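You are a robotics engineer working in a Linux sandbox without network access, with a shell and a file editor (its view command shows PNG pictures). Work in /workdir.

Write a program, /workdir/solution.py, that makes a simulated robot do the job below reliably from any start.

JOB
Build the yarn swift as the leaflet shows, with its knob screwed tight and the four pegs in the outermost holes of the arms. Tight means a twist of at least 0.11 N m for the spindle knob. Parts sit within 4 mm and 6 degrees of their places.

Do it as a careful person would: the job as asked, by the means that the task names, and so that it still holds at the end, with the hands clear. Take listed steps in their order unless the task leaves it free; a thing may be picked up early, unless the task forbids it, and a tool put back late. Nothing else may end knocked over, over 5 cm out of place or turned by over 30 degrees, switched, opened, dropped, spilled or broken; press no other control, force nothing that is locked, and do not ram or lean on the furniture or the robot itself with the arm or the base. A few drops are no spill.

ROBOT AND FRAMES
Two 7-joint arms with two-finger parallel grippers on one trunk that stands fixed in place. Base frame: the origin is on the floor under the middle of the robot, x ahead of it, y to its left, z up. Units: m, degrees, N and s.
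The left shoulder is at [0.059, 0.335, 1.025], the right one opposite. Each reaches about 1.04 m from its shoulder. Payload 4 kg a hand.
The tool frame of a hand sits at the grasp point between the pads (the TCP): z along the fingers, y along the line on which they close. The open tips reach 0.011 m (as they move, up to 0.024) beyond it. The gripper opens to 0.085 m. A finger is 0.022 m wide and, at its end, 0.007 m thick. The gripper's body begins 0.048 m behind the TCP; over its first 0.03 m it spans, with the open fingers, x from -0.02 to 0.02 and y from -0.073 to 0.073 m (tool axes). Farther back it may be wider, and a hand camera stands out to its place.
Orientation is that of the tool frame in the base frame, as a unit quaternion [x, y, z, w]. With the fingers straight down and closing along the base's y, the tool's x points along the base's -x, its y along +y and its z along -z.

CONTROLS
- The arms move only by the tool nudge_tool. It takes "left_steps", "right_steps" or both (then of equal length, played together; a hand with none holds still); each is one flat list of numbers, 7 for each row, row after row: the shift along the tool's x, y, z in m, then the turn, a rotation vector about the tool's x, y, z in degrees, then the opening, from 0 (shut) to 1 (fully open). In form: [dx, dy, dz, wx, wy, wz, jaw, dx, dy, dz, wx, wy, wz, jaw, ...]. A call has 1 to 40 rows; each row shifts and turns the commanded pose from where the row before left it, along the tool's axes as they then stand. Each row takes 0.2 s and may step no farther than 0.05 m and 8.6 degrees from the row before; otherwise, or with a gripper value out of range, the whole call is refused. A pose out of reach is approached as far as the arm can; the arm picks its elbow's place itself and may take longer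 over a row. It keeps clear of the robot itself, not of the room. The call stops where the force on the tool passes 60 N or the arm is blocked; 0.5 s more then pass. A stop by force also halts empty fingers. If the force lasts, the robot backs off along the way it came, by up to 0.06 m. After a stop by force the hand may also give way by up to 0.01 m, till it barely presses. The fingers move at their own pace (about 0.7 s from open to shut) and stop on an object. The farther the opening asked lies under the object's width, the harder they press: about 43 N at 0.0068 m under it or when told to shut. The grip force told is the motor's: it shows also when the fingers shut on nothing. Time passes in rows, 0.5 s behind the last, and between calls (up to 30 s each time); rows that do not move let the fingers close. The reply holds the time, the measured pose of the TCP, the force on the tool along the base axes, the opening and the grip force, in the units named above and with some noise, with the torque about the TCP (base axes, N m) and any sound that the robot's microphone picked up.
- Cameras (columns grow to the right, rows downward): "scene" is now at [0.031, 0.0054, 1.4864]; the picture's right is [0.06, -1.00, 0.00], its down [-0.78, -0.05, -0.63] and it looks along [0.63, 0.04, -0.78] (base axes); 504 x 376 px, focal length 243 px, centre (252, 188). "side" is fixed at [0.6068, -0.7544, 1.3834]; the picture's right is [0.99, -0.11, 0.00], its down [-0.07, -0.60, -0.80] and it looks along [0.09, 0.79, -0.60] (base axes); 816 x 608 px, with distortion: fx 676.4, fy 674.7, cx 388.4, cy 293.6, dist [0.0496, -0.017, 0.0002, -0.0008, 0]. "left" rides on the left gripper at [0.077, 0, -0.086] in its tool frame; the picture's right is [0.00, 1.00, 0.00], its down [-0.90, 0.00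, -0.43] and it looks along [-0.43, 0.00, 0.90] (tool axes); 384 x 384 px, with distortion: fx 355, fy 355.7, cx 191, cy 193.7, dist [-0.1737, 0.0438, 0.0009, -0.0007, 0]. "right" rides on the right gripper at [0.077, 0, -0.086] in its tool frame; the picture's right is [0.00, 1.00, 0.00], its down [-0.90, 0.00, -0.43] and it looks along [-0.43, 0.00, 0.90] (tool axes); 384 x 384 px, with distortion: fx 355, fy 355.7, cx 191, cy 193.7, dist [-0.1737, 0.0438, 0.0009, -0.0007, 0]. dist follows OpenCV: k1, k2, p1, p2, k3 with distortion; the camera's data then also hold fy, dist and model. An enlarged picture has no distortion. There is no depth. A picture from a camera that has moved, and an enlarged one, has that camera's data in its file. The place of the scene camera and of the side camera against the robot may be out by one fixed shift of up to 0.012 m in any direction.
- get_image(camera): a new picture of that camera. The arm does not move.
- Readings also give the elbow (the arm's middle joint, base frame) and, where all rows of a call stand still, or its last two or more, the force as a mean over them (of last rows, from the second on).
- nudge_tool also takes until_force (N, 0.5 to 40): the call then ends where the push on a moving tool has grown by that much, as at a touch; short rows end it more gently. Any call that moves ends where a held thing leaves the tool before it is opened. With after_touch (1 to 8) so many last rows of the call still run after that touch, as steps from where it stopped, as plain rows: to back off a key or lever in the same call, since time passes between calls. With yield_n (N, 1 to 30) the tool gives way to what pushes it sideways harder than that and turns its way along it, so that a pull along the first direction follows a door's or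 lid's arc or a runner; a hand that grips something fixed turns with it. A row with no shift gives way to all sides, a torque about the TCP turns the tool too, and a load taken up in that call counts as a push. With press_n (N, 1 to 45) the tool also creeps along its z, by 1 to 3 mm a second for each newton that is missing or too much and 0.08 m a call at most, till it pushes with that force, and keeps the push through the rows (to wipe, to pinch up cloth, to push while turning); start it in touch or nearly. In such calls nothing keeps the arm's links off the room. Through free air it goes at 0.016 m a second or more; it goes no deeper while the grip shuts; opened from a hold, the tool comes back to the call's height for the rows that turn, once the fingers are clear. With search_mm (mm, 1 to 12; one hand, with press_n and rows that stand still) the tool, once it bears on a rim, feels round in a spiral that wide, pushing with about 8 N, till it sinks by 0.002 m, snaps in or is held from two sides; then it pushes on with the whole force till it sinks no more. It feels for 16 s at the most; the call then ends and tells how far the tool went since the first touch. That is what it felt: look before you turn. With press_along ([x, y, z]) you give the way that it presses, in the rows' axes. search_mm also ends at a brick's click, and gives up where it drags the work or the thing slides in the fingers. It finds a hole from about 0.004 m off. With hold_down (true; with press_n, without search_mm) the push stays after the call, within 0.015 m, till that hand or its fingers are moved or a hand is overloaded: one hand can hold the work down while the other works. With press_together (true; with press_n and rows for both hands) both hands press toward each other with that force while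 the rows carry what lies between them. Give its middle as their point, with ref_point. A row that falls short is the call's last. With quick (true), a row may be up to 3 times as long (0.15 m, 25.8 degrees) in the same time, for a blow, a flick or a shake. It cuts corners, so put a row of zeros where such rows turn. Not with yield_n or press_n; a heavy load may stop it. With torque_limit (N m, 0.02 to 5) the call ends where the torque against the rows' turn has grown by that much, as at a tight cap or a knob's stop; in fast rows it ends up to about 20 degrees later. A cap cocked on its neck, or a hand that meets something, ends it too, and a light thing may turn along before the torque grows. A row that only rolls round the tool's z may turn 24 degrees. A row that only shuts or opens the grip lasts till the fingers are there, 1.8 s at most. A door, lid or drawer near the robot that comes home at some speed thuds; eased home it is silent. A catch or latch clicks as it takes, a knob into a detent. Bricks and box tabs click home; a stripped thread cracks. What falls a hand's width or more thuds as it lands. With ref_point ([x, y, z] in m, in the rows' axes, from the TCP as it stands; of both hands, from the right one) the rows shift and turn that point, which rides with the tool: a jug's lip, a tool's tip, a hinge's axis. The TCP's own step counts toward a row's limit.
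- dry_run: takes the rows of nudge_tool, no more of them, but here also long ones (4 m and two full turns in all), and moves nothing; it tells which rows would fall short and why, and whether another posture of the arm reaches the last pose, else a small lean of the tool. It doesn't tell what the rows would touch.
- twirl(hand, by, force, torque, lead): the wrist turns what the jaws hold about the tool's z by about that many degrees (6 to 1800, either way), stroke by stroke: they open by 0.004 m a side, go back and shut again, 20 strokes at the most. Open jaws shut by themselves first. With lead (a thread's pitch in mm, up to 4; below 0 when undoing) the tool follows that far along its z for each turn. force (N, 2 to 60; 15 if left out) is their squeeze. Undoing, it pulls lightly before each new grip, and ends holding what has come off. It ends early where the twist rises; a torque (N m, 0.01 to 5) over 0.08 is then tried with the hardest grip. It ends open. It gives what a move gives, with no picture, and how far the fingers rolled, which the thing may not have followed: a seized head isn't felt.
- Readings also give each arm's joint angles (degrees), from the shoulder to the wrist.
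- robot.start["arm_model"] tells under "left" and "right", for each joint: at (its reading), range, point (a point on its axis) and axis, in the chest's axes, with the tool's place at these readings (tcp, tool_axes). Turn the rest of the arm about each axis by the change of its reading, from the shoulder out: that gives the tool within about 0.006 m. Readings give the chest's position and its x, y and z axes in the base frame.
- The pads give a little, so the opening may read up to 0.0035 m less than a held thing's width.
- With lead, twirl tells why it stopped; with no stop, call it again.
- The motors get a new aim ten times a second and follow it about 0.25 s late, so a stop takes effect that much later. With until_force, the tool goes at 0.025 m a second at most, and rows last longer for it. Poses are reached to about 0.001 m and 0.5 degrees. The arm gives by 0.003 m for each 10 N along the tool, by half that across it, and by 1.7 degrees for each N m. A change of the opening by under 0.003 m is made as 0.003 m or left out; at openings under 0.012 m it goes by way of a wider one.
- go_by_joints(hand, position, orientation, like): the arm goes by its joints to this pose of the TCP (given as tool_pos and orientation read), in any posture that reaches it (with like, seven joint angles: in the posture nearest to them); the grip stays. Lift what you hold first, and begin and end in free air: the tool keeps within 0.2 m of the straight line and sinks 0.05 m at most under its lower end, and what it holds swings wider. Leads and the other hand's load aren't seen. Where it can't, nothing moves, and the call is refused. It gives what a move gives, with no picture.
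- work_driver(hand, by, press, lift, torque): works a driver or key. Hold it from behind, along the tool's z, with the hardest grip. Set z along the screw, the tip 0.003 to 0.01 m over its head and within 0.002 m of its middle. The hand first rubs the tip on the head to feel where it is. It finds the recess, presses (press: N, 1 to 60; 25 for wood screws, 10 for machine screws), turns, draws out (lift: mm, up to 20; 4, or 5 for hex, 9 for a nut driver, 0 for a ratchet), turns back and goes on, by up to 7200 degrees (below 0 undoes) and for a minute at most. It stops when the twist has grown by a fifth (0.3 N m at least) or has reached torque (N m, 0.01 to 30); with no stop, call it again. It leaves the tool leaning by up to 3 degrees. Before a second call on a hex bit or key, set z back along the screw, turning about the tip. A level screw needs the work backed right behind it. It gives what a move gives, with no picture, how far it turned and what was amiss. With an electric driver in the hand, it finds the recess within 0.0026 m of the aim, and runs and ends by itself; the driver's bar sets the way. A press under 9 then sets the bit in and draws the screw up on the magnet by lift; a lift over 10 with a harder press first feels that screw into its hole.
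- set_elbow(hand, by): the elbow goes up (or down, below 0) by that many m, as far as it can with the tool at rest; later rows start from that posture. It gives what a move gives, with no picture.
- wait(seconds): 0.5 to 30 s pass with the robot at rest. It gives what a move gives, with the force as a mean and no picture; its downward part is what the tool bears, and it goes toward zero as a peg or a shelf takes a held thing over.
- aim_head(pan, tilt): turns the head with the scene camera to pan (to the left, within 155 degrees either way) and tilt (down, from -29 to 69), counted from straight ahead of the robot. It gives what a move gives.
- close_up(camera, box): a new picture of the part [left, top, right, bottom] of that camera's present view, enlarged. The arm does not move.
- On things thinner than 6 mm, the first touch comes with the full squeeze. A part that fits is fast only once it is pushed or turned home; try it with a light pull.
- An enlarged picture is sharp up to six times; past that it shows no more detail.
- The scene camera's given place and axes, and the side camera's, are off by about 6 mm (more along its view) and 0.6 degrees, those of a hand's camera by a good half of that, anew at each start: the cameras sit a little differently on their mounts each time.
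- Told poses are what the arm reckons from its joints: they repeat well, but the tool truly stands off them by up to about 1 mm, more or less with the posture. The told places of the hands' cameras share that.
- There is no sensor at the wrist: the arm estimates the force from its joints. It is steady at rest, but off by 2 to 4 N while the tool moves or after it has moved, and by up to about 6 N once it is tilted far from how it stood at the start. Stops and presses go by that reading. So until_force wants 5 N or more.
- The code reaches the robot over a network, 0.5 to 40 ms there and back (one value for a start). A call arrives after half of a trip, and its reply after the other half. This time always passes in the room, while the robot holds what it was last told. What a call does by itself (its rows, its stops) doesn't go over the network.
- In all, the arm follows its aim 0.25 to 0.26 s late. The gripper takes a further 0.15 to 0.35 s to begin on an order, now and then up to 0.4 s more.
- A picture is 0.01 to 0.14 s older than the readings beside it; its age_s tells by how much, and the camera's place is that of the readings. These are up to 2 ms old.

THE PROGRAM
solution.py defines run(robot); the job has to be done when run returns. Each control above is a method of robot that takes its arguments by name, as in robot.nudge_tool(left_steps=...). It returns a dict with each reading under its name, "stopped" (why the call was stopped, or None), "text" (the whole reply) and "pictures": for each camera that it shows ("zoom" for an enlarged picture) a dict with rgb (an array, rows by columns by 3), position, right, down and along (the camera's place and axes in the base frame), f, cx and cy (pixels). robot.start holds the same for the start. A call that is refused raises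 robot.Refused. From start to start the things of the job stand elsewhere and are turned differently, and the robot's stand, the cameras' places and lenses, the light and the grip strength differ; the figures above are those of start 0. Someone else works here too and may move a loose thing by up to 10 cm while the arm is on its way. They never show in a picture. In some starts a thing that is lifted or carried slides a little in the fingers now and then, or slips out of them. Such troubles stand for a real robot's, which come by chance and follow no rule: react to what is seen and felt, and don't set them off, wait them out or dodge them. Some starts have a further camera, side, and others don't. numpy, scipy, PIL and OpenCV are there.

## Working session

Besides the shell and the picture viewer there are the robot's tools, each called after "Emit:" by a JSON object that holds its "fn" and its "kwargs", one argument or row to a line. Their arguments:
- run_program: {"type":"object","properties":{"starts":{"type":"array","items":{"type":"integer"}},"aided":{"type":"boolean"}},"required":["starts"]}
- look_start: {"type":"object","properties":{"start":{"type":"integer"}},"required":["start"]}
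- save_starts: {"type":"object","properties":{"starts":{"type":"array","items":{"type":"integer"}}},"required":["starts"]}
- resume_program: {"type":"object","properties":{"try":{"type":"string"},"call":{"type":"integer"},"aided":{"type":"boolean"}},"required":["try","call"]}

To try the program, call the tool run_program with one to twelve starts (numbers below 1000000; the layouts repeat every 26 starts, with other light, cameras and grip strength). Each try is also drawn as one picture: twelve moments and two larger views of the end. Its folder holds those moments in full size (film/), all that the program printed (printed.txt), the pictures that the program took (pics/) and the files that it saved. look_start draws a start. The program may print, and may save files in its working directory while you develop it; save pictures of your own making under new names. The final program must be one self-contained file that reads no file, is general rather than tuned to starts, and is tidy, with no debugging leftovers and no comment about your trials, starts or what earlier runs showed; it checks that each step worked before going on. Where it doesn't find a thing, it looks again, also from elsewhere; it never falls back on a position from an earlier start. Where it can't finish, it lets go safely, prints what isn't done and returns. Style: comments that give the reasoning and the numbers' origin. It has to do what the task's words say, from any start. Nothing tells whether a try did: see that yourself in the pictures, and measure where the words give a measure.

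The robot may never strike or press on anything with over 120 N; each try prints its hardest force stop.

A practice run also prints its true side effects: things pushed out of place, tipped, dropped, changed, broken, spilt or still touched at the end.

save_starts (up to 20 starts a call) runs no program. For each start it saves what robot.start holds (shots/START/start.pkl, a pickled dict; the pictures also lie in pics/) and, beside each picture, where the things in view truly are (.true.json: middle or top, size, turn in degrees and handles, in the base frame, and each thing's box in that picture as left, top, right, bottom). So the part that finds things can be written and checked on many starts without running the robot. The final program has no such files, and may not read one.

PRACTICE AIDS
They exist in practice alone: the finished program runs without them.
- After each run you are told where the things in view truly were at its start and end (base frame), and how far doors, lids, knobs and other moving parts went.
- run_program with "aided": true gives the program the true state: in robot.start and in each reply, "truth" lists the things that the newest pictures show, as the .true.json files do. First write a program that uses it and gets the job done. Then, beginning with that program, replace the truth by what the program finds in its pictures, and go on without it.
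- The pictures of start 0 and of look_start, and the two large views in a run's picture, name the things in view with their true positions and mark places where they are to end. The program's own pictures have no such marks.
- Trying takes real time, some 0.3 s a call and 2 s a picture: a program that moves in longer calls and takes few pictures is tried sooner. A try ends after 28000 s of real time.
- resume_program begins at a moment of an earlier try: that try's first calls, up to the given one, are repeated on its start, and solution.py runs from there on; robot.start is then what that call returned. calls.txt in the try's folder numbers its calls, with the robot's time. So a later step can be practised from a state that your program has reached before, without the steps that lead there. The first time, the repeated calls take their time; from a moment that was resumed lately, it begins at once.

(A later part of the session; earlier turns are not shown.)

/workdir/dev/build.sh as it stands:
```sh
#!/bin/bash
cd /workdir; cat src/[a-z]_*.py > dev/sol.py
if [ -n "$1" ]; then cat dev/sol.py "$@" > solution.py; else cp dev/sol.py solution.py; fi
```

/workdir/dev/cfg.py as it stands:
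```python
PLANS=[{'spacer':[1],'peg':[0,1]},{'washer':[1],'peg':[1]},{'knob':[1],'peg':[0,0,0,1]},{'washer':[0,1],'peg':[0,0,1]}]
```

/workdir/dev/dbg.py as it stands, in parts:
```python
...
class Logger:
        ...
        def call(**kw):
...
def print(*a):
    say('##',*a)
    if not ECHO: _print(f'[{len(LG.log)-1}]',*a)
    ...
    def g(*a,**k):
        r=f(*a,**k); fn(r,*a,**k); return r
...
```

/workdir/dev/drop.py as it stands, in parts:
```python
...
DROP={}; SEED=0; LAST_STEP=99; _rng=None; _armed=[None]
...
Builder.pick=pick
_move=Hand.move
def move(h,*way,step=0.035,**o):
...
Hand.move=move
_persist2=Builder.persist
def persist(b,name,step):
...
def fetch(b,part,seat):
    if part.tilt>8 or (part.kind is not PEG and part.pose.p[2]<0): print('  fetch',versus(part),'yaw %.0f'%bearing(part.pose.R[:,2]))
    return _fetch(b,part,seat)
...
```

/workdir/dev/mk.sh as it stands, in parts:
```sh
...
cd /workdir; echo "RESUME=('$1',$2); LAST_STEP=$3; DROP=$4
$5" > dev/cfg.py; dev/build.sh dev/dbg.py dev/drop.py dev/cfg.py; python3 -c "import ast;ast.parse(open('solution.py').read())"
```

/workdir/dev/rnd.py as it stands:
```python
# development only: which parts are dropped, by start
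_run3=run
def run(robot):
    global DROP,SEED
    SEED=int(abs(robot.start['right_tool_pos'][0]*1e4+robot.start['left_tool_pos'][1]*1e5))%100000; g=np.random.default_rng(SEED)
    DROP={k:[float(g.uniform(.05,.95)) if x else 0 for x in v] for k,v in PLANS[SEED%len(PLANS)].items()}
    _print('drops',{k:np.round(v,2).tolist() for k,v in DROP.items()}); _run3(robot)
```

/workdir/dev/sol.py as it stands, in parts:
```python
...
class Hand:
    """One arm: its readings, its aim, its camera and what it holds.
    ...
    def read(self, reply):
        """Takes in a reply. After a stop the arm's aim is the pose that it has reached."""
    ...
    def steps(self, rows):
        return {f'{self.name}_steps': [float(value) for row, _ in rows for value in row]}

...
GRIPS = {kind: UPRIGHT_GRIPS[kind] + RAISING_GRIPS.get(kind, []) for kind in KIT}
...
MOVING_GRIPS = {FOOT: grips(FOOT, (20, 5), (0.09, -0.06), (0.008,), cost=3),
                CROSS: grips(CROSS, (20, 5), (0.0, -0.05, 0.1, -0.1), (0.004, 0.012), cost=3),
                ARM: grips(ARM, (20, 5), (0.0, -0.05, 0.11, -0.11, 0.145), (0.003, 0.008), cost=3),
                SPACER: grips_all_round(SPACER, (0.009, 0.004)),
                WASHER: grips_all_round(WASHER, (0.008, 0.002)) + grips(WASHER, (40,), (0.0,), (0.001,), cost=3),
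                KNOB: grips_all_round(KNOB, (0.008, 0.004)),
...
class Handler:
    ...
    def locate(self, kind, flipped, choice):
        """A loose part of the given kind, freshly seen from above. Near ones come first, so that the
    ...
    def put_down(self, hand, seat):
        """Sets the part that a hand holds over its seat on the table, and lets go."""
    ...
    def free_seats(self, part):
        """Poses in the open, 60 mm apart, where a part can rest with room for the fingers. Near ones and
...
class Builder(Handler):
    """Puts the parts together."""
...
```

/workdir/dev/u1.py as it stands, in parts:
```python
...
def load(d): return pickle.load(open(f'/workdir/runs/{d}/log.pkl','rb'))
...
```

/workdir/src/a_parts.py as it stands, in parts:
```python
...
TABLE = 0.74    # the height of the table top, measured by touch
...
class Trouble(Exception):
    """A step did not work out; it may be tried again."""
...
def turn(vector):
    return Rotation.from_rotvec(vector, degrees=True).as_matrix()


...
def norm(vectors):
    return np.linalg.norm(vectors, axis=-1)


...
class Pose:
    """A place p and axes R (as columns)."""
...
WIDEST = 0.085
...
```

```bash
cd /workdir && python3 - <<'EOF'
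import re
s=open('dev/drop.py').read()
a=s.index('_move=Hand.move'); b=s.index('_persist2=')
s=s[:a]+'''_goal=[None]; _travel=Builder.travel
def travel(b,h,goal,*a):
    if h.held and _armed[0] is not None and _goal[0] is None:
        share=DROP[h.held.kind.name].pop(0)
        if share>0: _goal[0]=(goal.p,(1-share)*norm((goal.p-h.aim.p)[:2]))
        else: _armed[0]=None
    return _travel(b,h,goal,*a)
Builder.travel=travel
_move=Hand.move
def move(h,*way,step=0.035,**o):
    if h.held and _goal[0] is not None:
        rows=h.rows(way,step,7); ks=[i for i,(r,a) in enumerate(rows) if norm((a.p-_goal[0][0])[:2])<_goal[0][1]]
        if ks:
            k=ks[0]; _goal[0]=None; _armed[0]=None
            rows=[(r[:6]+[0.0 if i<k else (h.held.girth+.008)/WIDEST],a) for i,(r,a) in enumerate(rows[:k+3])]
            for f in range(0,len(rows),40): h.call('nudge_tool',**h.steps(rows[f:f+40]))
            print('DROPPED at',rows[min(k,len(rows)-1)][1].p); h.exact=False
            h.read(h.call('nudge_tool',**h.steps([([0]*7,None)])))
            return
    return _move(h,*way,step=step,**o)
Hand.move=move
_stack=Builder.stack
def stack(b,kind,*a):
    how=DROP.pop('lay '+kind.name,None)
    if how:
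        tilt,yaw=(180,0) if how[0]<0 else (90,360*how[0]); R=turn(yaw*Z)@turn(tilt*Y)
        part=b.locate(kind,False,0); keep=GRIPS[kind]; GRIPS[kind]=keep+MOVING_GRIPS[kind]
        try:
            seat=Pose(b.free_seats(part)[0].p*(X+Y)+(TABLE-(kind.body@R.T)[:,2].min())*Z,R)
            laid=b.put_down(b.fetch(part,seat),seat); b.table.loose.remove(laid); print('LAID',kind.name,seat.p,tilt,yaw)
        finally: GRIPS[kind]=keep
        raise Trouble('laid')
    return _stack(b,kind,*a)
Builder.stack=stack
'''+s[b:]
open('dev/drop.py','w').write(s)
s=open('dev/rnd.py').read()
s=s.replace("[float(g.uniform(.05,.95)) if x else 0 for x in v]","[float(g.uniform(.05,.95)) if x>0 else x for x in v]")
open('dev/rnd.py','w').write(s)
open('dev/cfg.py','w').write("LAST_STEP=8\nPLANS=[{'spacer':[1],'washer':[0,1],'lay knob':[-1]},{'lay spacer':[1],'washer':[1],'knob':[1]},{'spacer':[1],'washer':[1],'lay knob':[1]}]\n")
EOF
sed -i "s/if part.tilt>8 or (part.kind is not PEG and part.pose.p\[2\]<0)/if part.pose.R[2,2]<.99 and isinstance(part.kind,Round)/" dev/drop.py
cd dev; python3 - <<'EOF'
from u1 import *
import glob
for s in range(26):
    ds=sorted(glob.glob(f'/workdir/runs/0[23]*_start{s}/log.pkl')); 
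    f=f'/workdir/shots/{s}/start.pkl'
    import os
    if not os.path.exists(f): print(s,'-',end=' | '); continue
    st=pickle.load(open(f,'rb')); print(s,int(abs(st['right_tool_pos'][0]*1e4+st['left_tool_pos'][1]*1e5))%100000%3,end=' | ')
EOF
cd ..; dev/build.sh dev/dbg.py dev/drop.py dev/rnd.py dev/cfg.py; python3 -c "import solution"
```

```text
0 0 | 1 1 | 2 2 | 3 2 | 4 0 | 5 2 | 6 0 | 7 2 | 8 1 | 9 2 | 10 0 | 11 1 | 12 0 | 13 2 | 14 2 | 15 2 | 16 0 | 17 2 | 18 0 | 19 1 | 20 1 | 21 1 | 22 0 | 23 0 | 24 0 | 25 0 | 
```

Emit:
{"fn": "run_program", "kwargs": {
  "starts": [0,1,2,4,8,13],
  "aided": true
}}

```text
start 0: the program ran to its end; ended at 776 s after 583 calls; force stops 0; side effects: none; picture: runs/038_start0/film.png
truly, at the start (base frame, m): spindle foot middle [0.678, -0.037, 0.789], turned 156.0 degrees; cross foot middle [0.69, 0.225, 0.758], turned 1.0 degrees; spindle spacer middle [0.536, -0.324, 0.755], turned 141.0 degrees; nylon washer middle [0.735, -0.335, 0.757], turned -90.0 degrees; nylon washer middle [0.795, -0.335, 0.757], turned -90.0 degrees; swift arm middle [0.688, 0.293, 0.755], turned 1.0 degrees; swift arm middle [0.687, 0.359, 0.755], turned 1.0 degrees; yarn peg middle [0.615, -0.255, 0.792], turned -90.0 degrees; yarn peg middle [0.672, -0.255, 0.792], turned -90.0 degrees; yarn peg middle [0.729, -0.255, 0.792], turned -90.0 degrees; yarn peg middle [0.786, -0.255, 0.792], turned -90.0 degrees; spindle knob middle [0.672, -0.335, 0.757], turned 0.0 degrees; arm board middle [0.688, 0.293, 0.743], turned -89.0 degrees; peg board middle [0.7, -0.295, 0.751], turned -90.0 degrees
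truly, at the end (base frame, m): spindle foot middle [0.634, -0.029, 0.789], turned -90.0 degrees; cross foot middle [0.634, -0.029, 0.752], turned 0.0 degrees; spindle spacer middle [0.635, -0.029, 0.779], turned 144.0 degrees; nylon washer middle [0.634, -0.028, 0.797], turned -105.0 degrees; nylon washer middle [0.795, -0.335, 0.757], turned -90.0 degrees; swift arm middle [0.688, 0.293, 0.755], turned 1.0 degrees; swift arm middle [0.67, 0.334, 0.755], turned 1.0 degrees; yarn peg middle [0.615, -0.255, 0.792], turned -90.0 degrees; yarn peg middle [0.672, -0.255, 0.792], turned -90.0 degrees; yarn peg middle [0.729, -0.255, 0.792], turned -90.0 degrees; yarn peg middle [0.786, -0.255, 0.792], turned -90.0 degrees; spindle knob middle [0.672, -0.335, 0.757], turned 0.0 degrees; arm board middle [0.688, 0.293, 0.743], turned -89.0 degrees; peg board middle [0.7, -0.295, 0.751], turned -90.0 degrees
drops {'spacer': [0.78], 'washer': [0.0, 0.79], 'lay knob': [-1]}
[163] sound thud
[163] DROPPED at [ 0.61 -0.08  0.9 ]
[164] spacer: it slipped out of the fingers
[299] arm: the fingers met something on their way down
[330] arm: the fingers had no room to grip it
[355] arm: the fingers had no room to grip it
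[380] arm: the fingers had no room to grip it
[405] arm: the fingers had no room to grip it
[430] arm: the fingers had no room to grip it
[455] arm: the fingers had no room to grip it
[480] arm: the fingers had no room to grip it
[505] arm: the fingers had no room to grip it
[530] arm: the fingers had no room to grip it
[555] arm: the fingers had no room to grip it
[580] arm: the fingers had no room to grip it
[580] Gave up at: arm. Not built in: 2 x arm, 1 x washer, 1 x knob, 4 x peg.
calls 584 clock 775.6 cpu 51

start 1: the program ran to its end; ended at 1017 s after 746 calls; force stops 0; side effects: none; picture: runs/038_start1/film.png
truly, at the start (base frame, m): spindle foot middle [0.683, 0.073, 0.789], turned -27.0 degrees; cross foot middle [0.692, 0.223, 0.758], turned -3.0 degrees; spindle spacer middle [0.535, -0.236, 0.755], turned -93.0 degrees; nylon washer middle [0.742, -0.338, 0.757], turned -91.0 degrees; nylon washer middle [0.802, -0.339, 0.757], turned -91.0 degrees; swift arm middle [0.695, 0.291, 0.755], turned -3.0 degrees; swift arm middle [0.699, 0.357, 0.755], turned -3.0 degrees; yarn peg middle [0.623, -0.257, 0.792], turned -91.0 degrees; yarn peg middle [0.68, -0.258, 0.792], turned -91.0 degrees; yarn peg middle [0.737, -0.258, 0.792], turned -91.0 degrees; yarn peg middle [0.794, -0.259, 0.792], turned -91.0 degrees; spindle knob middle [0.541, -0.328, 0.751], turned -79.0 degrees; arm board middle [0.695, 0.291, 0.743], turned -93.0 degrees
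truly, at the end (base frame, m): spindle foot middle [0.633, -0.033, 0.789], turned -90.0 degrees; cross foot middle [0.633, -0.032, 0.752], turned 0.0 degrees; spindle spacer middle [0.633, -0.032, 0.779], turned -144.0 degrees; nylon washer middle [0.633, -0.032, 0.797], turned -105.0 degrees; nylon washer middle [0.633, -0.032, 0.821], turned -105.0 degrees; swift arm middle [0.633, -0.033, 0.809], turned -45.0 degrees; swift arm middle [0.633, -0.033, 0.809], turned 46.0 degrees; yarn peg middle [0.623, -0.257, 0.792], turned -91.0 degrees; yarn peg middle [0.68, -0.258, 0.792], turned -91.0 degrees; yarn peg middle [0.737, -0.258, 0.792], turned -91.0 degrees; yarn peg middle [0.794, -0.259, 0.792], turned -91.0 degrees; spindle knob middle [0.633, -0.033, 0.844], turned -100.0 degrees; arm board middle [0.695, 0.291, 0.743], turned -93.0 degrees; peg board middle [0.707, -0.298, 0.751], turned -91.0 degrees
drops {'lay spacer': [0.16], 'washer': [0.54], 'knob': [0.1]}
[199] LAID spacer [ 0.55 -0.17  0.76] 90 58.32044350963509
[199] spacer: laid
[250]   fetch spacer [ 544.5 -167.3  757.4] tilt 90.0 q 0.84 | err [-0.5  0.7  0.4] tilt 90 yaw -121
[342] spacer: it does not go over the spindle
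[441] sound thud
[441] DROPPED at [ 0.67 -0.16  0.88]
[442] washer: it slipped out of the fingers
[683] DROPPED at [ 0.55 -0.29  0.81]
[684] knob: it slipped out of the fingers
[744] Gave up at: end of test. Not built in: 4 x peg.
calls 747 clock 1017.4 cpu 60

start 2: the program ran to its end; ended at 881 s after 655 calls; force stops 0; side effects: none; picture: runs/038_start2/film.png
truly, at the start (base frame, m): spindle foot middle [0.707, -0.089, 0.789], turned 108.0 degrees; cross foot middle [0.705, 0.182, 0.758], turned 0.0 degrees; spindle spacer middle [0.538, -0.291, 0.755], turned -19.0 degrees; nylon washer middle [0.735, -0.385, 0.757], turned -90.0 degrees; nylon washer middle [0.795, -0.385, 0.757], turned -90.0 degrees; swift arm middle [0.705, 0.25, 0.755], turned 0.0 degrees; swift arm middle [0.705, 0.316, 0.755], turned 0.0 degrees; yarn peg middle [0.615, -0.305, 0.792], turned -90.0 degrees; yarn peg middle [0.672, -0.305, 0.792], turned -90.0 degrees; yarn peg middle [0.729, -0.305, 0.792], turned -90.0 degrees; yarn peg middle [0.786, -0.305, 0.792], turned -90.0 degrees; spindle knob middle [0.672, -0.385, 0.757], turned 0.0 degrees; peg board middle [0.7, -0.345, 0.751], turned -90.0 degrees
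truly, at the end (base frame, m): spindle foot middle [0.635, -0.028, 0.789], turned 90.0 degrees; cross foot middle [0.634, -0.028, 0.752], turned 0.0 degrees; spindle spacer middle [0.635, -0.028, 0.779], turned 39.0 degrees; nylon washer middle [0.635, -0.028, 0.797], turned -26.0 degrees; nylon washer middle [0.635, -0.028, 0.821], turned -104.0 degrees; swift arm middle [0.634, -0.028, 0.809], turned -45.0 degrees; swift arm middle [0.634, -0.028, 0.809], turned 45.0 degrees; yarn peg middle [0.615, -0.305, 0.792], turned -90.0 degrees; yarn peg middle [0.672, -0.305, 0.792], turned -90.0 degrees; yarn peg middle [0.729, -0.305, 0.792], turned -90.0 degrees; yarn peg middle [0.786, -0.305, 0.792], turned -90.0 degrees; spindle knob middle [0.635, -0.028, 0.844], turned -4.0 degrees; peg board middle [0.7, -0.345, 0.751], turned -90.0 degrees; arm board middle [0.705, 0.25, 0.743], turned -90.0 degrees
drops {'spacer': [0.41], 'washer': [0.3], 'lay knob': [0.72]}
[165] DROPPED at [ 0.57 -0.18  0.82]
[166] spacer: it slipped out of the fingers
[219]   fetch spacer [ 595.4 -210.2  757.6] tilt 90.0 q 0.92 | err [-1.6 -0.2  0.6] tilt 90 yaw 120
[318] sound thud
[318] DROPPED at [ 0.7  -0.27  0.88]
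[319] washer: it slipped out of the fingers
[382] washer: it is not on its seat
[573] LAID knob [ 0.7  -0.46  0.75] 90 258.804503108068
[573] knob: laid
[594]   fetch knob [ 698.9 -455.2  755. ] tilt 90.0 q 0.98 | err [-3.1  0.8 -0. ] tilt 90 yaw -101
[653] Gave up at: end of test. Not built in: 4 x peg.
calls 656 clock 880.7 cpu 56

start 4: the program ran to its end; ended at 1281 s after 979 calls; force stops 0; side effects: none; picture: runs/038_start4/film.png
truly, at the start (base frame, m): spindle foot middle [0.691, -0.011, 0.789], turned 120.0 degrees; cross foot middle [0.695, 0.236, 0.758], turned 1.0 degrees; spindle spacer middle [0.66, -0.32, 0.761], turned 98.0 degrees; nylon washer middle [0.735, -0.335, 0.757], turned -90.0 degrees; nylon washer middle [0.795, -0.335, 0.757], turned -90.0 degrees; swift arm middle [0.694, 0.304, 0.755], turned 1.0 degrees; swift arm middle [0.692, 0.37, 0.755], turned 1.0 degrees; yarn peg middle [0.615, -0.255, 0.792], turned -90.0 degrees; yarn peg middle [0.672, -0.255, 0.792], turned -90.0 degrees; yarn peg middle [0.729, -0.255, 0.792], turned -90.0 degrees; yarn peg middle [0.786, -0.255, 0.792], turned -90.0 degrees; spindle knob middle [0.539, -0.286, 0.751], turned 77.0 degrees; peg board middle [0.7, -0.295, 0.751], turned -90.0 degrees
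truly, at the end (base frame, m): spindle foot middle [0.636, -0.028, 0.789], turned 90.0 degrees; cross foot middle [0.636, -0.028, 0.752], turned 0.0 degrees; spindle spacer middle [0.642, -0.062, 0.779], turned 55.0 degrees; nylon washer middle [0.735, -0.335, 0.757], turned -90.0 degrees; nylon washer middle [0.795, -0.335, 0.757], turned -90.0 degrees; swift arm middle [0.694, 0.303, 0.755], turned 1.0 degrees; swift arm middle [0.692, 0.369, 0.755], turned 1.0 degrees; yarn peg middle [0.615, -0.255, 0.792], turned -90.0 degrees; yarn peg middle [0.672, -0.255, 0.792], turned -90.0 degrees; yarn peg middle [0.729, -0.255, 0.792], turned -90.0 degrees; yarn peg middle [0.786, -0.255, 0.792], turned -90.0 degrees; spindle knob middle [0.539, -0.286, 0.751], turned 77.0 degrees; arm board middle [0.694, 0.303, 0.743], turned -89.0 degrees; peg board middle [0.7, -0.295, 0.751], turned -90.0 degrees
drops {'spacer': [0.74], 'washer': [0.0, 0.66], 'lay knob': [-1]}
[165] sound thud
[165] DROPPED at [ 0.63 -0.09  0.9 ]
[166] spacer: it slipped out of the fingers
[239] spacer: it is nowhere to be seen
[313] spacer: it is nowhere to be seen
[386] spacer: it is nowhere to be seen
[460] spacer: it is nowhere to be seen
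[533] spacer: it is nowhere to be seen
[607] spacer: it is nowhere to be seen
[681] spacer: it is nowhere to be seen
[755] spacer: it is nowhere to be seen
[829] spacer: it is nowhere to be seen
[902] spacer: it is nowhere to be seen
[976] spacer: it is nowhere to be seen
[976] Gave up at: spacer. Not built in: 2 x arm, 1 x spacer, 2 x washer, 1 x knob, 4 x peg.
calls 980 clock 1281.0 cpu 129

start 8: the program ran to its end; ended at 765 s after 597 calls; force stops 0; side effects: none; picture: runs/038_start8/film.png
truly, at the start (base frame, m): spindle foot middle [0.704, 0.082, 0.789], turned 177.0 degrees; cross foot middle [0.709, 0.222, 0.758], turned 1.0 degrees; spindle spacer middle [0.587, -0.299, 0.761], turned -101.0 degrees; nylon washer middle [0.735, -0.335, 0.757], turned -90.0 degrees; nylon washer middle [0.795, -0.335, 0.757], turned -90.0 degrees; swift arm middle [0.708, 0.29, 0.755], turned 1.0 degrees; swift arm middle [0.707, 0.356, 0.755], turned 1.0 degrees; yarn peg middle [0.615, -0.255, 0.792], turned -90.0 degrees; yarn peg middle [0.672, -0.255, 0.792], turned -90.0 degrees; yarn peg middle [0.729, -0.255, 0.792], turned -90.0 degrees; yarn peg middle [0.786, -0.255, 0.792], turned -90.0 degrees; spindle knob middle [0.532, -0.288, 0.751], turned 30.0 degrees; arm board middle [0.708, 0.29, 0.743], turned -89.0 degrees
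truly, at the end (base frame, m): spindle foot middle [0.63, -0.026, 0.789], turned -90.0 degrees; cross foot middle [0.735, -0.031, 0.752], turned -90.0 degrees; spindle spacer middle [0.587, -0.299, 0.761], turned -101.0 degrees; nylon washer middle [0.735, -0.335, 0.757], turned -90.0 degrees; nylon washer middle [0.795, -0.335, 0.757], turned -90.0 degrees; swift arm middle [0.708, 0.29, 0.755], turned 1.0 degrees; swift arm middle [0.707, 0.356, 0.755], turned 1.0 degrees; yarn peg middle [0.615, -0.255, 0.792], turned -90.0 degrees; yarn peg middle [0.672, -0.255, 0.792], turned -90.0 degrees; yarn peg middle [0.729, -0.255, 0.792], turned -90.0 degrees; yarn peg middle [0.786, -0.255, 0.792], turned -90.0 degrees; spindle knob middle [0.532, -0.288, 0.751], turned 30.0 degrees; peg board middle [0.7, -0.295, 0.751], turned -90.0 degrees; arm board middle [0.708, 0.29, 0.743], turned -89.0 degrees
drops {'lay spacer': [0.48], 'washer': [0.75], 'knob': [0.08]}
[97] cross foot: it is no longer where it was
[153] cross foot: it does not lie in the fingers as it should
[191] cross foot: the fingers have no room to slide the swift
[230] cross foot: it does not lie in the fingers as it should
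[278] cross foot: it is no longer where it was
[323] cross foot: it is no longer where it was
[368] cross foot: it is no longer where it was
[413] cross foot: it is no longer where it was
[458] cross foot: it is no longer where it was
[503] cross foot: it is no longer where it was
[548] cross foot: it is no longer where it was
[593] cross foot: it is no longer where it was
[593] Gave up at: cross foot. Not built in: 1 x cross foot, 2 x arm, 1 x spacer, 2 x washer, 1 x knob, 4 x peg.
calls 598 clock 764.9 cpu 46

start 13: the program ran to its end; ended at 956 s after 719 calls; force stops 0; side effects: none; picture: runs/038_start13/film.png
truly, at the start (base frame, m): spindle foot middle [0.698, -0.164, 0.789], turned 172.0 degrees; cross foot middle [0.713, 0.178, 0.758], turned 172.0 degrees; spindle spacer middle [0.536, -0.341, 0.755], turned 61.0 degrees; nylon washer middle [0.735, -0.385, 0.757], turned -90.0 degrees; nylon washer middle [0.795, -0.385, 0.757], turned -90.0 degrees; swift arm middle [0.686, 0.25, 0.755], turned 0.0 degrees; swift arm middle [0.687, 0.316, 0.755], turned 0.0 degrees; yarn peg middle [0.615, -0.305, 0.792], turned -90.0 degrees; yarn peg middle [0.672, -0.305, 0.792], turned -90.0 degrees; yarn peg middle [0.729, -0.305, 0.792], turned -90.0 degrees; yarn peg middle [0.786, -0.305, 0.792], turned -90.0 degrees; spindle knob middle [0.667, -0.346, 0.757], turned -92.0 degrees; peg board middle [0.7, -0.345, 0.751], turned -90.0 degrees; arm board middle [0.686, 0.25, 0.743], turned -90.0 degrees
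truly, at the end (base frame, m): spindle foot middle [0.635, -0.031, 0.789], turned -90.0 degrees; cross foot middle [0.636, -0.031, 0.752], turned -180.0 degrees; spindle spacer middle [0.636, -0.032, 0.779], turned 116.0 degrees; nylon washer middle [0.636, -0.032, 0.797], turned 134.0 degrees; nylon washer middle [0.636, -0.031, 0.821], turned -105.0 degrees; swift arm middle [0.636, -0.031, 0.809], turned -45.0 degrees; swift arm middle [0.636, -0.031, 0.809], turned 45.0 degrees; yarn peg middle [0.615, -0.305, 0.792], turned -90.0 degrees; yarn peg middle [0.672, -0.305, 0.792], turned -90.0 degrees; yarn peg middle [0.729, -0.305, 0.792], turned -90.0 degrees; yarn peg middle [0.786, -0.305, 0.792], turned -90.0 degrees; spindle knob middle [0.636, -0.031, 0.844], turned -112.0 degrees; peg board middle [0.7, -0.345, 0.751], turned -90.0 degrees; arm board middle [0.686, 0.25, 0.743], turned -90.0 degrees
drops {'spacer': [0.22], 'washer': [0.94], 'lay knob': [0.45]}
[145] spacer: it is no longer where it was
[163]   fetch spacer [635.6 -29.8 782.9] tilt 12.3 q 0.45 | err [114.6 255.2  27.9] tilt 0 yaw -107
[168] spacer: it is no longer where it was
[204] DROPPED at [ 0.55 -0.21  0.82]
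[205] spacer: it slipped out of the fingers
[256]   fetch spacer [ 574.4 -177.6  757.2] tilt 90.0 q 1.00 | err [-0.6  0.4  0.2] tilt 90 yaw -124
[336] DROPPED at [ 0.64 -0.05  0.88]
[337] washer: it slipped out of the fingers
[573] LAID knob [ 0.7  -0.46  0.75] 90 160.52873822790804
[573] knob: laid
[594]   fetch knob [ 693.4 -460.7  755. ] tilt 90.0 q 1.00 | err [-0.6  0.3  0. ] tilt 90 yaw 160
[621] knob: the swift is no longer where it was
[718] Gave up at: end of test. Not built in: 4 x peg.
calls 720 clock 955.8 cpu 61
```

```bash
cd /workdir; cat dev/d.sh dev/show.py; dev/d.sh 038_start0 270 360 | cut -c1-230; echo; dev/d.sh 038_start8 80 330 | cut -c1-230
```

```text
#!/bin/bash
# d.sh run from to [exclude-regex]
awk -F'[][ ]' -v a=$2 -v b=$3 '$2>=a && $2<=b' /workdir/runs/$1/detail.txt | grep -Ev "${4:-feel True}" | sed -E 's/ +/ /g; s/\[ /[/g; s/ \]/]/g; s/ [0-9]+s\]/]/' | cut -c1-${W:-165}
# usage: show.py rundir call... -> pics/m.png ; lists calls when given a range a:b with -l
import sys,pickle,cv2,numpy as np
d=sys.argv[1]; log=pickle.load(open(f'/workdir/runs/{d}/log.pkl','rb'))
args=sys.argv[2:]; listing='-l' in args; args=[a for a in args if a!='-l']
calls=[]
for a in args:
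    if ':' in a: x,y=a.split(':'); calls+=range(int(x),min(int(y)+1,len(log)))
    else: calls.append(int(a))
ims=[]
for c in calls:
    n,kw,r=log[c]
    if listing:
        h='left' if ('left_steps' in kw or kw.get('hand')=='left' or kw.get('camera')=='left') else 'right'
        print(c,n,h,f"{r.get('clock',0):.1f}",r.get(h+'_tool_pos'),r.get(h+'_opening'),r.get(h+'_force'),{k:(len(v)//7 if 'steps' in k else v) for k,v in kw.items() if k not in('hand','camera','like','orientation')},(r.get('stopped') or '')[:40],[r[k] for k in r if 'sound' in k])
    if n in('close_up','get_image'):
        for k,v in r['pictures'].items():
            im=cv2.imdecode(v['rgb'],1)[...,::-1]; im=cv2.resize(im,(384,384)).copy(); cv2.putText(im,str(c),(4,18),0,.6,(0,0,255),2); ims.append(im)
if ims:
    cols=min(4,len(ims)); ims+=[ims[0]*0]*(-len(ims)%cols)
    cv2.imwrite('/workdir/pics/m.png',np.vstack([np.hstack(ims[i:i+cols]) for i in range(0,len(ims),cols)]))
[271] hold washer [634. -29.6 800.6] tilt 0.3 q 0.73 | err [0. -0.6 0.6] tilt 0 in hand [-5.62 -0.04 20.38]
[278] inspect washer [634.1 -28.4 797.8] tilt 4.3 q 0.70 | err [0.1 -0.4 0.8] tilt 0
[278] == confirm washer True
[278] >>>> step 5 arm resume at 276
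[286] stock arm687,294 armv685,360 was795,-335 kno671,-335 peg729,-254 peg671,-254 peg786,-255 peg613,-254
[287] plan arm [686.7 293.5 755.1] tilt 0.0 q 0.94 yaw 1.5 | err [-1.3 0.5 0.1] tilt 0 yaw 1.0 ('left', 2, 22, np.float64(0.05), '->', -45, 22)
[296] plan arm [687.7 293.4 755.3] tilt 0.0 q 0.98 yaw 1.5 | err [-0.3 0.4 0.3] tilt 0 yaw 1.0 ('left', 1, 22, np.float64(0.05), '->', -45, 22)
[299] stop: stopped in row 8 (left hand): the force on the tool changed by as much
[299] feel False [0.3 0.5 12.2] F [-0.1, 0.7, 2.6]
[299] ## arm: the fingers met something on their way down
[307] stock arm687,294 armv669,335 was795,-335 kno671,-335 peg729,-254 peg671,-254 peg786,-255 peg613,-254
[313] swift spindle foot [633.9 -29. 752.] tilt 0.0 q 1.00 yaw 90.2 | err [-0.1 0. -0.] tilt 0 yaw -90.0
[322] inspect arm [633.9 -27.1 814.5] tilt 0.0 q 0.00 yaw 134.0 | err [-54.1 -320.1 59.5] tilt 0 yaw 1.0
[322] == confirm arm False
[330] stock armv669,335 arm687,294 was795,-335 kno671,-335 peg729,-254 peg671,-254 peg786,-255 peg613,-254
[330] plan arm [687.2 293.7 754.9] tilt 0.0 q 0.94 yaw 1.4 | err [-0.8 0.7 -0.1] tilt 0 yaw 1.0 None
[330] ## arm: the fingers had no room to grip it
[338] swift spindle foot [633.8 -29.2 752.] tilt 0.0 q 1.00 yaw 90.1 | err [-0.2 -0.2 -0.] tilt 0 yaw -90.0
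[347] inspect arm [633.9 -27. 810.8] tilt 0.0 q 0.00 yaw 134.0 | err [-54.1 -320. 55.8] tilt 0 yaw 1.0
[347] == confirm arm False
[355] stock armv669,335 arm687,294 was795,-335 kno671,-335 peg729,-254 peg671,-254 peg786,-255 peg613,-254
[355] plan arm [687.3 293.9 754.8] tilt 0.0 q 0.94 yaw 1.4 | err [-0.7 0.9 -0.2] tilt 0 yaw 1.0 None
[355] ## arm: the fingers had no room to grip it

[88] stock crov708,223 arm707,291 armv705,356 spa587,-298 was735,-334 was795,-334 kno531,-287 peg615,-253 peg672,-253 peg730,-253 peg787,-253
[89] plan cross foot [708.2 222.9 756.1] tilt 0.0 q 0.78 yaw 1.1 | err [-0.8 0.9 -1.9] tilt 0 yaw 1.0 ('left', 1, 22, np.float64(0.056), '->', 0, 22)
[97] ## cross foot: it is no longer where it was
[106] stock crov738,227 armv705,358 arm707,291(0.74) spa587,-298 was735,-334 was795,-334 kno531,-287 peg615,-253 peg672,-253 peg730,-253 peg787,-253
[112] swift spindle foot [634.4 -29.9 752.] tilt 0.0 q 1.00 yaw 90.0 | err [-0.6 0.1 -0.] tilt 0 yaw -90.0
[121] inspect cross foot [633.3 -29.3 753.7] tilt 0.0 q 0.00 yaw 180.0 | err [-106.7 -256.3 -4.3] tilt 0 yaw 1.0
[121] == confirm cross foot False
[130] stock crov739,228(0.74) arm706,291 armv705,358 spa587,-298 was735,-334 was795,-334 kno531,-287 peg615,-253 peg672,-253 peg730,-253 peg787,-253
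[131] plan cross foot [738.5 227.8 755.6] tilt 0.0 q 0.74 yaw 1.3 | err [-1.5 0.8 -2.4] tilt 0 yaw 1.0 ('left', 1, 22, np.float64(0.056), '->', 0, 22)
[140] plan cross foot [739.7 226.8 757.3] tilt 0.0 q 0.86 yaw 1.5 | err [-0.3 -0.2 -0.7] tilt 0 yaw 1.0 ('left', 1, 22, np.float64(0.056), '->', 0, 22)
[147] hold cross foot [739.2 227.7 797.5] tilt 1.2 q 0.83 yaw 1.4 | err [0.2 0.7 -0.5] tilt 0 yaw 1.0 in hand [33.03 -0.01 32.18]
[153] ## cross foot: it does not lie in the fingers as it should
[156] hold cross foot [735.2 -29.7 782.4] tilt 0.4 q 0.73 yaw -89.8 | err [0.2 0.3 -0.6] tilt 1 yaw -90.0 in hand [33.07 0.12 32.12]
[160] put down cross foot [734.8 -30.7 752.] tilt 0.0 q 1.00 yaw -89.8 | err [-0.2 -0.7 -31.] tilt 1 yaw -90.0
[179] stock crov734,-31(0.73) arm706,291 armv705,358 spa587,-298 was735,-334 was795,-334 kno531,-289 peg615,-253 peg672,-253 peg730,-253 peg787,-253
[184] swift spindle foot [734.2 -30.9 752.] tilt 0.0 q 1.00 yaw 90.0 | err [99.2 -0.9 -0.] tilt 0 yaw -90.0
[191] inspect cross foot [734. -30.4 752.8] tilt 0.0 q 0.00 yaw 179.6 | err [-1. 0.6 0.8] tilt 0 yaw -90.0
[191] == confirm cross foot False
[191] plan cross foot [734. -30.7 750.4] tilt 0.0 q 0.73 yaw 90.0 | err [-1. 0.3 -1.6] tilt 0 yaw -90.0 None
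[191] ## cross foot: the fingers have no room to slide the swift
[198] stock crov634,-31/7(0.64) arm706,291 armv705,358 spa587,-298 was735,-334 was795,-334 kno531,-289 peg672,-253 peg615,-253 peg730,-253 peg787,-253
[201] swift spindle foot [733.9 -30.8 752.] tilt 0.0 q 1.00 yaw 90.0 | err [98.9 -0.8 -0.] tilt 0 yaw -90.0
[208] inspect cross foot [733.9 -30.3 752.3] tilt 0.0 q 0.00 yaw 179.5 | err [-1.1 0.7 0.3] tilt 0 yaw -90.0
[208] == confirm cross foot False
[213] stock crov635,-30 arm706,291 armv705,358 spa587,-298 was735,-334 was795,-334 kno531,-289 peg672,-253 peg615,-253 peg730,-253 peg787,-253
[214] plan cross foot [634.8 -30.5 748.9] tilt 0.0 q 0.75 yaw 90.0 | err [-100.2 0.5 -3.1] tilt 0 yaw -90.0 ('right', 90, 22, np.float64(0.056), '->', 0, 22)
[223] plan cross foot [635.4 -29. 751.5] tilt 0.0 q 0.57 yaw 90.0 | err [-99.6 2. -0.5] tilt 0 yaw -90.0 ('right', 90, 22, np.float64(0.056), '->', 0, 22)
[230] ## cross foot: it does not lie in the fingers as it should
[233] hold cross foot [630.1 -24.5 781.2] tilt 0.2 q 1.00 yaw 89.8 | err [-104.9 6.5 29.2] tilt 0 yaw -90.0 in hand [33.75 0. 32.37]
[237] put down cross foot [630.1 -24.5 751.9] tilt 0.0 q 1.00 yaw 90.0 | err [-104.9 6.5 -0.1] tilt 0 yaw -90.0
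[246] stock crov629,-25(0.74) arm706,291 armv705,358 spa586,-300 was735,-334 was795,-334 kno531,-289 peg614,-256 peg786,-256 peg728,-256 peg671,-257
[249] swift spindle foot [734.1 -30.4 752.] tilt 0.0 q 1.00 yaw 90.1 | err [104.1 -4.4 -0.] tilt 0 yaw -90.0
[256] inspect cross foot [734.1 -30.5 755.2] tilt 0.0 q 0.00 yaw 177.2 | err [-0.9 0.5 3.2] tilt 0 yaw -90.0
[256] == confirm cross foot False
[261] stock crov630,-26(0.74) arm706,291 armv705,358 spa586,-300 was735,-334 was795,-334 kno531,-289 peg614,-256 peg786,-256 peg728,-256 peg671,-257
[265] plan cross foot [629.8 -25.7 748.9] tilt 0.0 q 0.74 yaw 90.0 | err [-105.2 5.3 -3.1] tilt 0 yaw -90.0 ('left', -90, 22, np.float64(0.056), '->', 0, 22)
[274] plan cross foot [630.7 -25.6 751.] tilt 0.0 q 0.60 yaw 90.0 | err [-104.3 5.4 -1.] tilt 0 yaw -90.0 ('left', -90, 22, np.float64(0.056), '->', 0, 22)
[278] ## cross foot: it is no longer where it was
[289] stock crov629,-26 arm706,291 armv705,358 spa586,-300 was735,-334 was795,-334 kno531,-289 peg614,-256 peg786,-256 peg728,-256 peg671,-257
[294] swift spindle foot [734.3 -30.5 752.] tilt 0.0 q 1.00 yaw 90.1 | err [104.3 -4.5 -0.] tilt 0 yaw -90.0
[301] inspect cross foot [734.1 -30.6 754.7] tilt 0.0 q 0.00 yaw 177.2 | err [-0.9 0.4 2.7] tilt 0 yaw -90.0
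[301] == confirm cross foot False
[306] stock crov630,-26(0.71) arm706,291 armv705,358 spa586,-300 was735,-334 was795,-334 kno531,-289 peg614,-256 peg786,-256 peg728,-256 peg671,-257
[310] plan cross foot [629.7 -25.6 749.1] tilt 0.0 q 0.71 yaw 90.1 | err [-105.3 5.4 -2.9] tilt 0 yaw -90.0 ('left', -90, 22, np.float64(0.056), '->', 0, 22)
[319] plan cross foot [630.8 -25.4 751.] tilt 0.0 q 0.58 yaw 90.0 | err [-104.2 5.6 -1.] tilt 0 yaw -90.0 ('left', -90, 22, np.float64(0.056), '->', 0, 22)
[323] ## cross foot: it is no longer where it was
```

```bash
cd /workdir && python3 dev/show.py 038_start8 -l 140:160 | cut -c1-200; cp pics/m.png pics/m1.png; python3 dev/show.py 038_start0 287:308 ; cp pics/m.png pics/m2.png
```

```text
140 dry_run left 0.0 None None None {'left_steps': 5}  []
141 nudge_tool left 182.9 [0.6964, 0.2267, 0.813] 0.0564 [0.9, 2.1, 0.6] {'left_steps': 1}  []
142 nudge_tool left 184.8 [0.6964, 0.2262, 0.8152] 0.0564 [-0.5, 1.9, 0.9] {'left_steps': 7}  []
143 nudge_tool left 187.8 [0.6971, 0.2259, 0.7751] 0.0564 [0.1, 0.6, 1.4] {'left_steps': 12, 'until_force': 6}  []
144 close_up left 0.0 None None None {'box': [0, 0, 384, 384]}  []
145 nudge_tool left 189.5 [0.697, 0.226, 0.7751] 0.036 [0.2, 0.4, 2.0] {'left_steps': 1}  []
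146 nudge_tool left 190.8 [0.6965, 0.2267, 0.815] 0.036 [-0.2, -0.4, -1.3] {'left_steps': 4}  []
147 close_up left 0.0 None None None {'box': [0, 0, 384, 384]}  []
148 nudge_tool left 196.0 [0.5905, -0.0296, 0.8792] 0.036 [0.2, 2.1, 1.1] {'left_steps': 23}  []
149 nudge_tool left 197.2 [0.5913, -0.0304, 0.8846] 0.036 [-1.1, 0.9, 1.7] {'left_steps': 3}  []
150 go_by_joints left 197.9 [0.5913, -0.0304, 0.8847] 0.036 [-1.1, 0.9, 1.6] {'position': [0.591, -0.03, 0.885]}  []
151 nudge_tool left 200.0 [0.5908, -0.0659, 0.885] 0.036 [-0.1, 0.9, -1.3] {'left_steps': 8}  []
152 close_up left 0.0 None None None {'box': [77, 137, 141, 201]}  []
153 close_up left 0.0 None None None {'box': [0, 0, 384, 384]}  []
154 dry_run left 0.0 None None None {'left_steps': 3}  []
155 nudge_tool left 205.4 [0.7352, 0.0133, 0.799] 0.036 [-1.4, 0.2, -0.3] {'left_steps': 23}  []
156 close_up left 0.0 None None None {'box': [0, 0, 384, 384]}  []
157 nudge_tool left 206.6 [0.7348, 0.0128, 0.7824] 0.036 [-0.6, 1.2, 0.3] {'left_steps': 3}  []
158 nudge_tool left 208.7 [0.7348, 0.0123, 0.7686] 0.036 [-1.4, -1.1, 4.4] {'left_steps': 8, 'until_force': 6}  []
159 nudge_tool left 210.7 [0.7348, 0.0123, 0.7684] 0.0524 [-1.0, -0.9, 1.6] {'left_steps': 1}  []
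160 nudge_tool left 212.2 [0.7352, 0.0128, 0.8171] 0.0524 [0.6, 0.4, 0.9] {'left_steps': 5}  []
```

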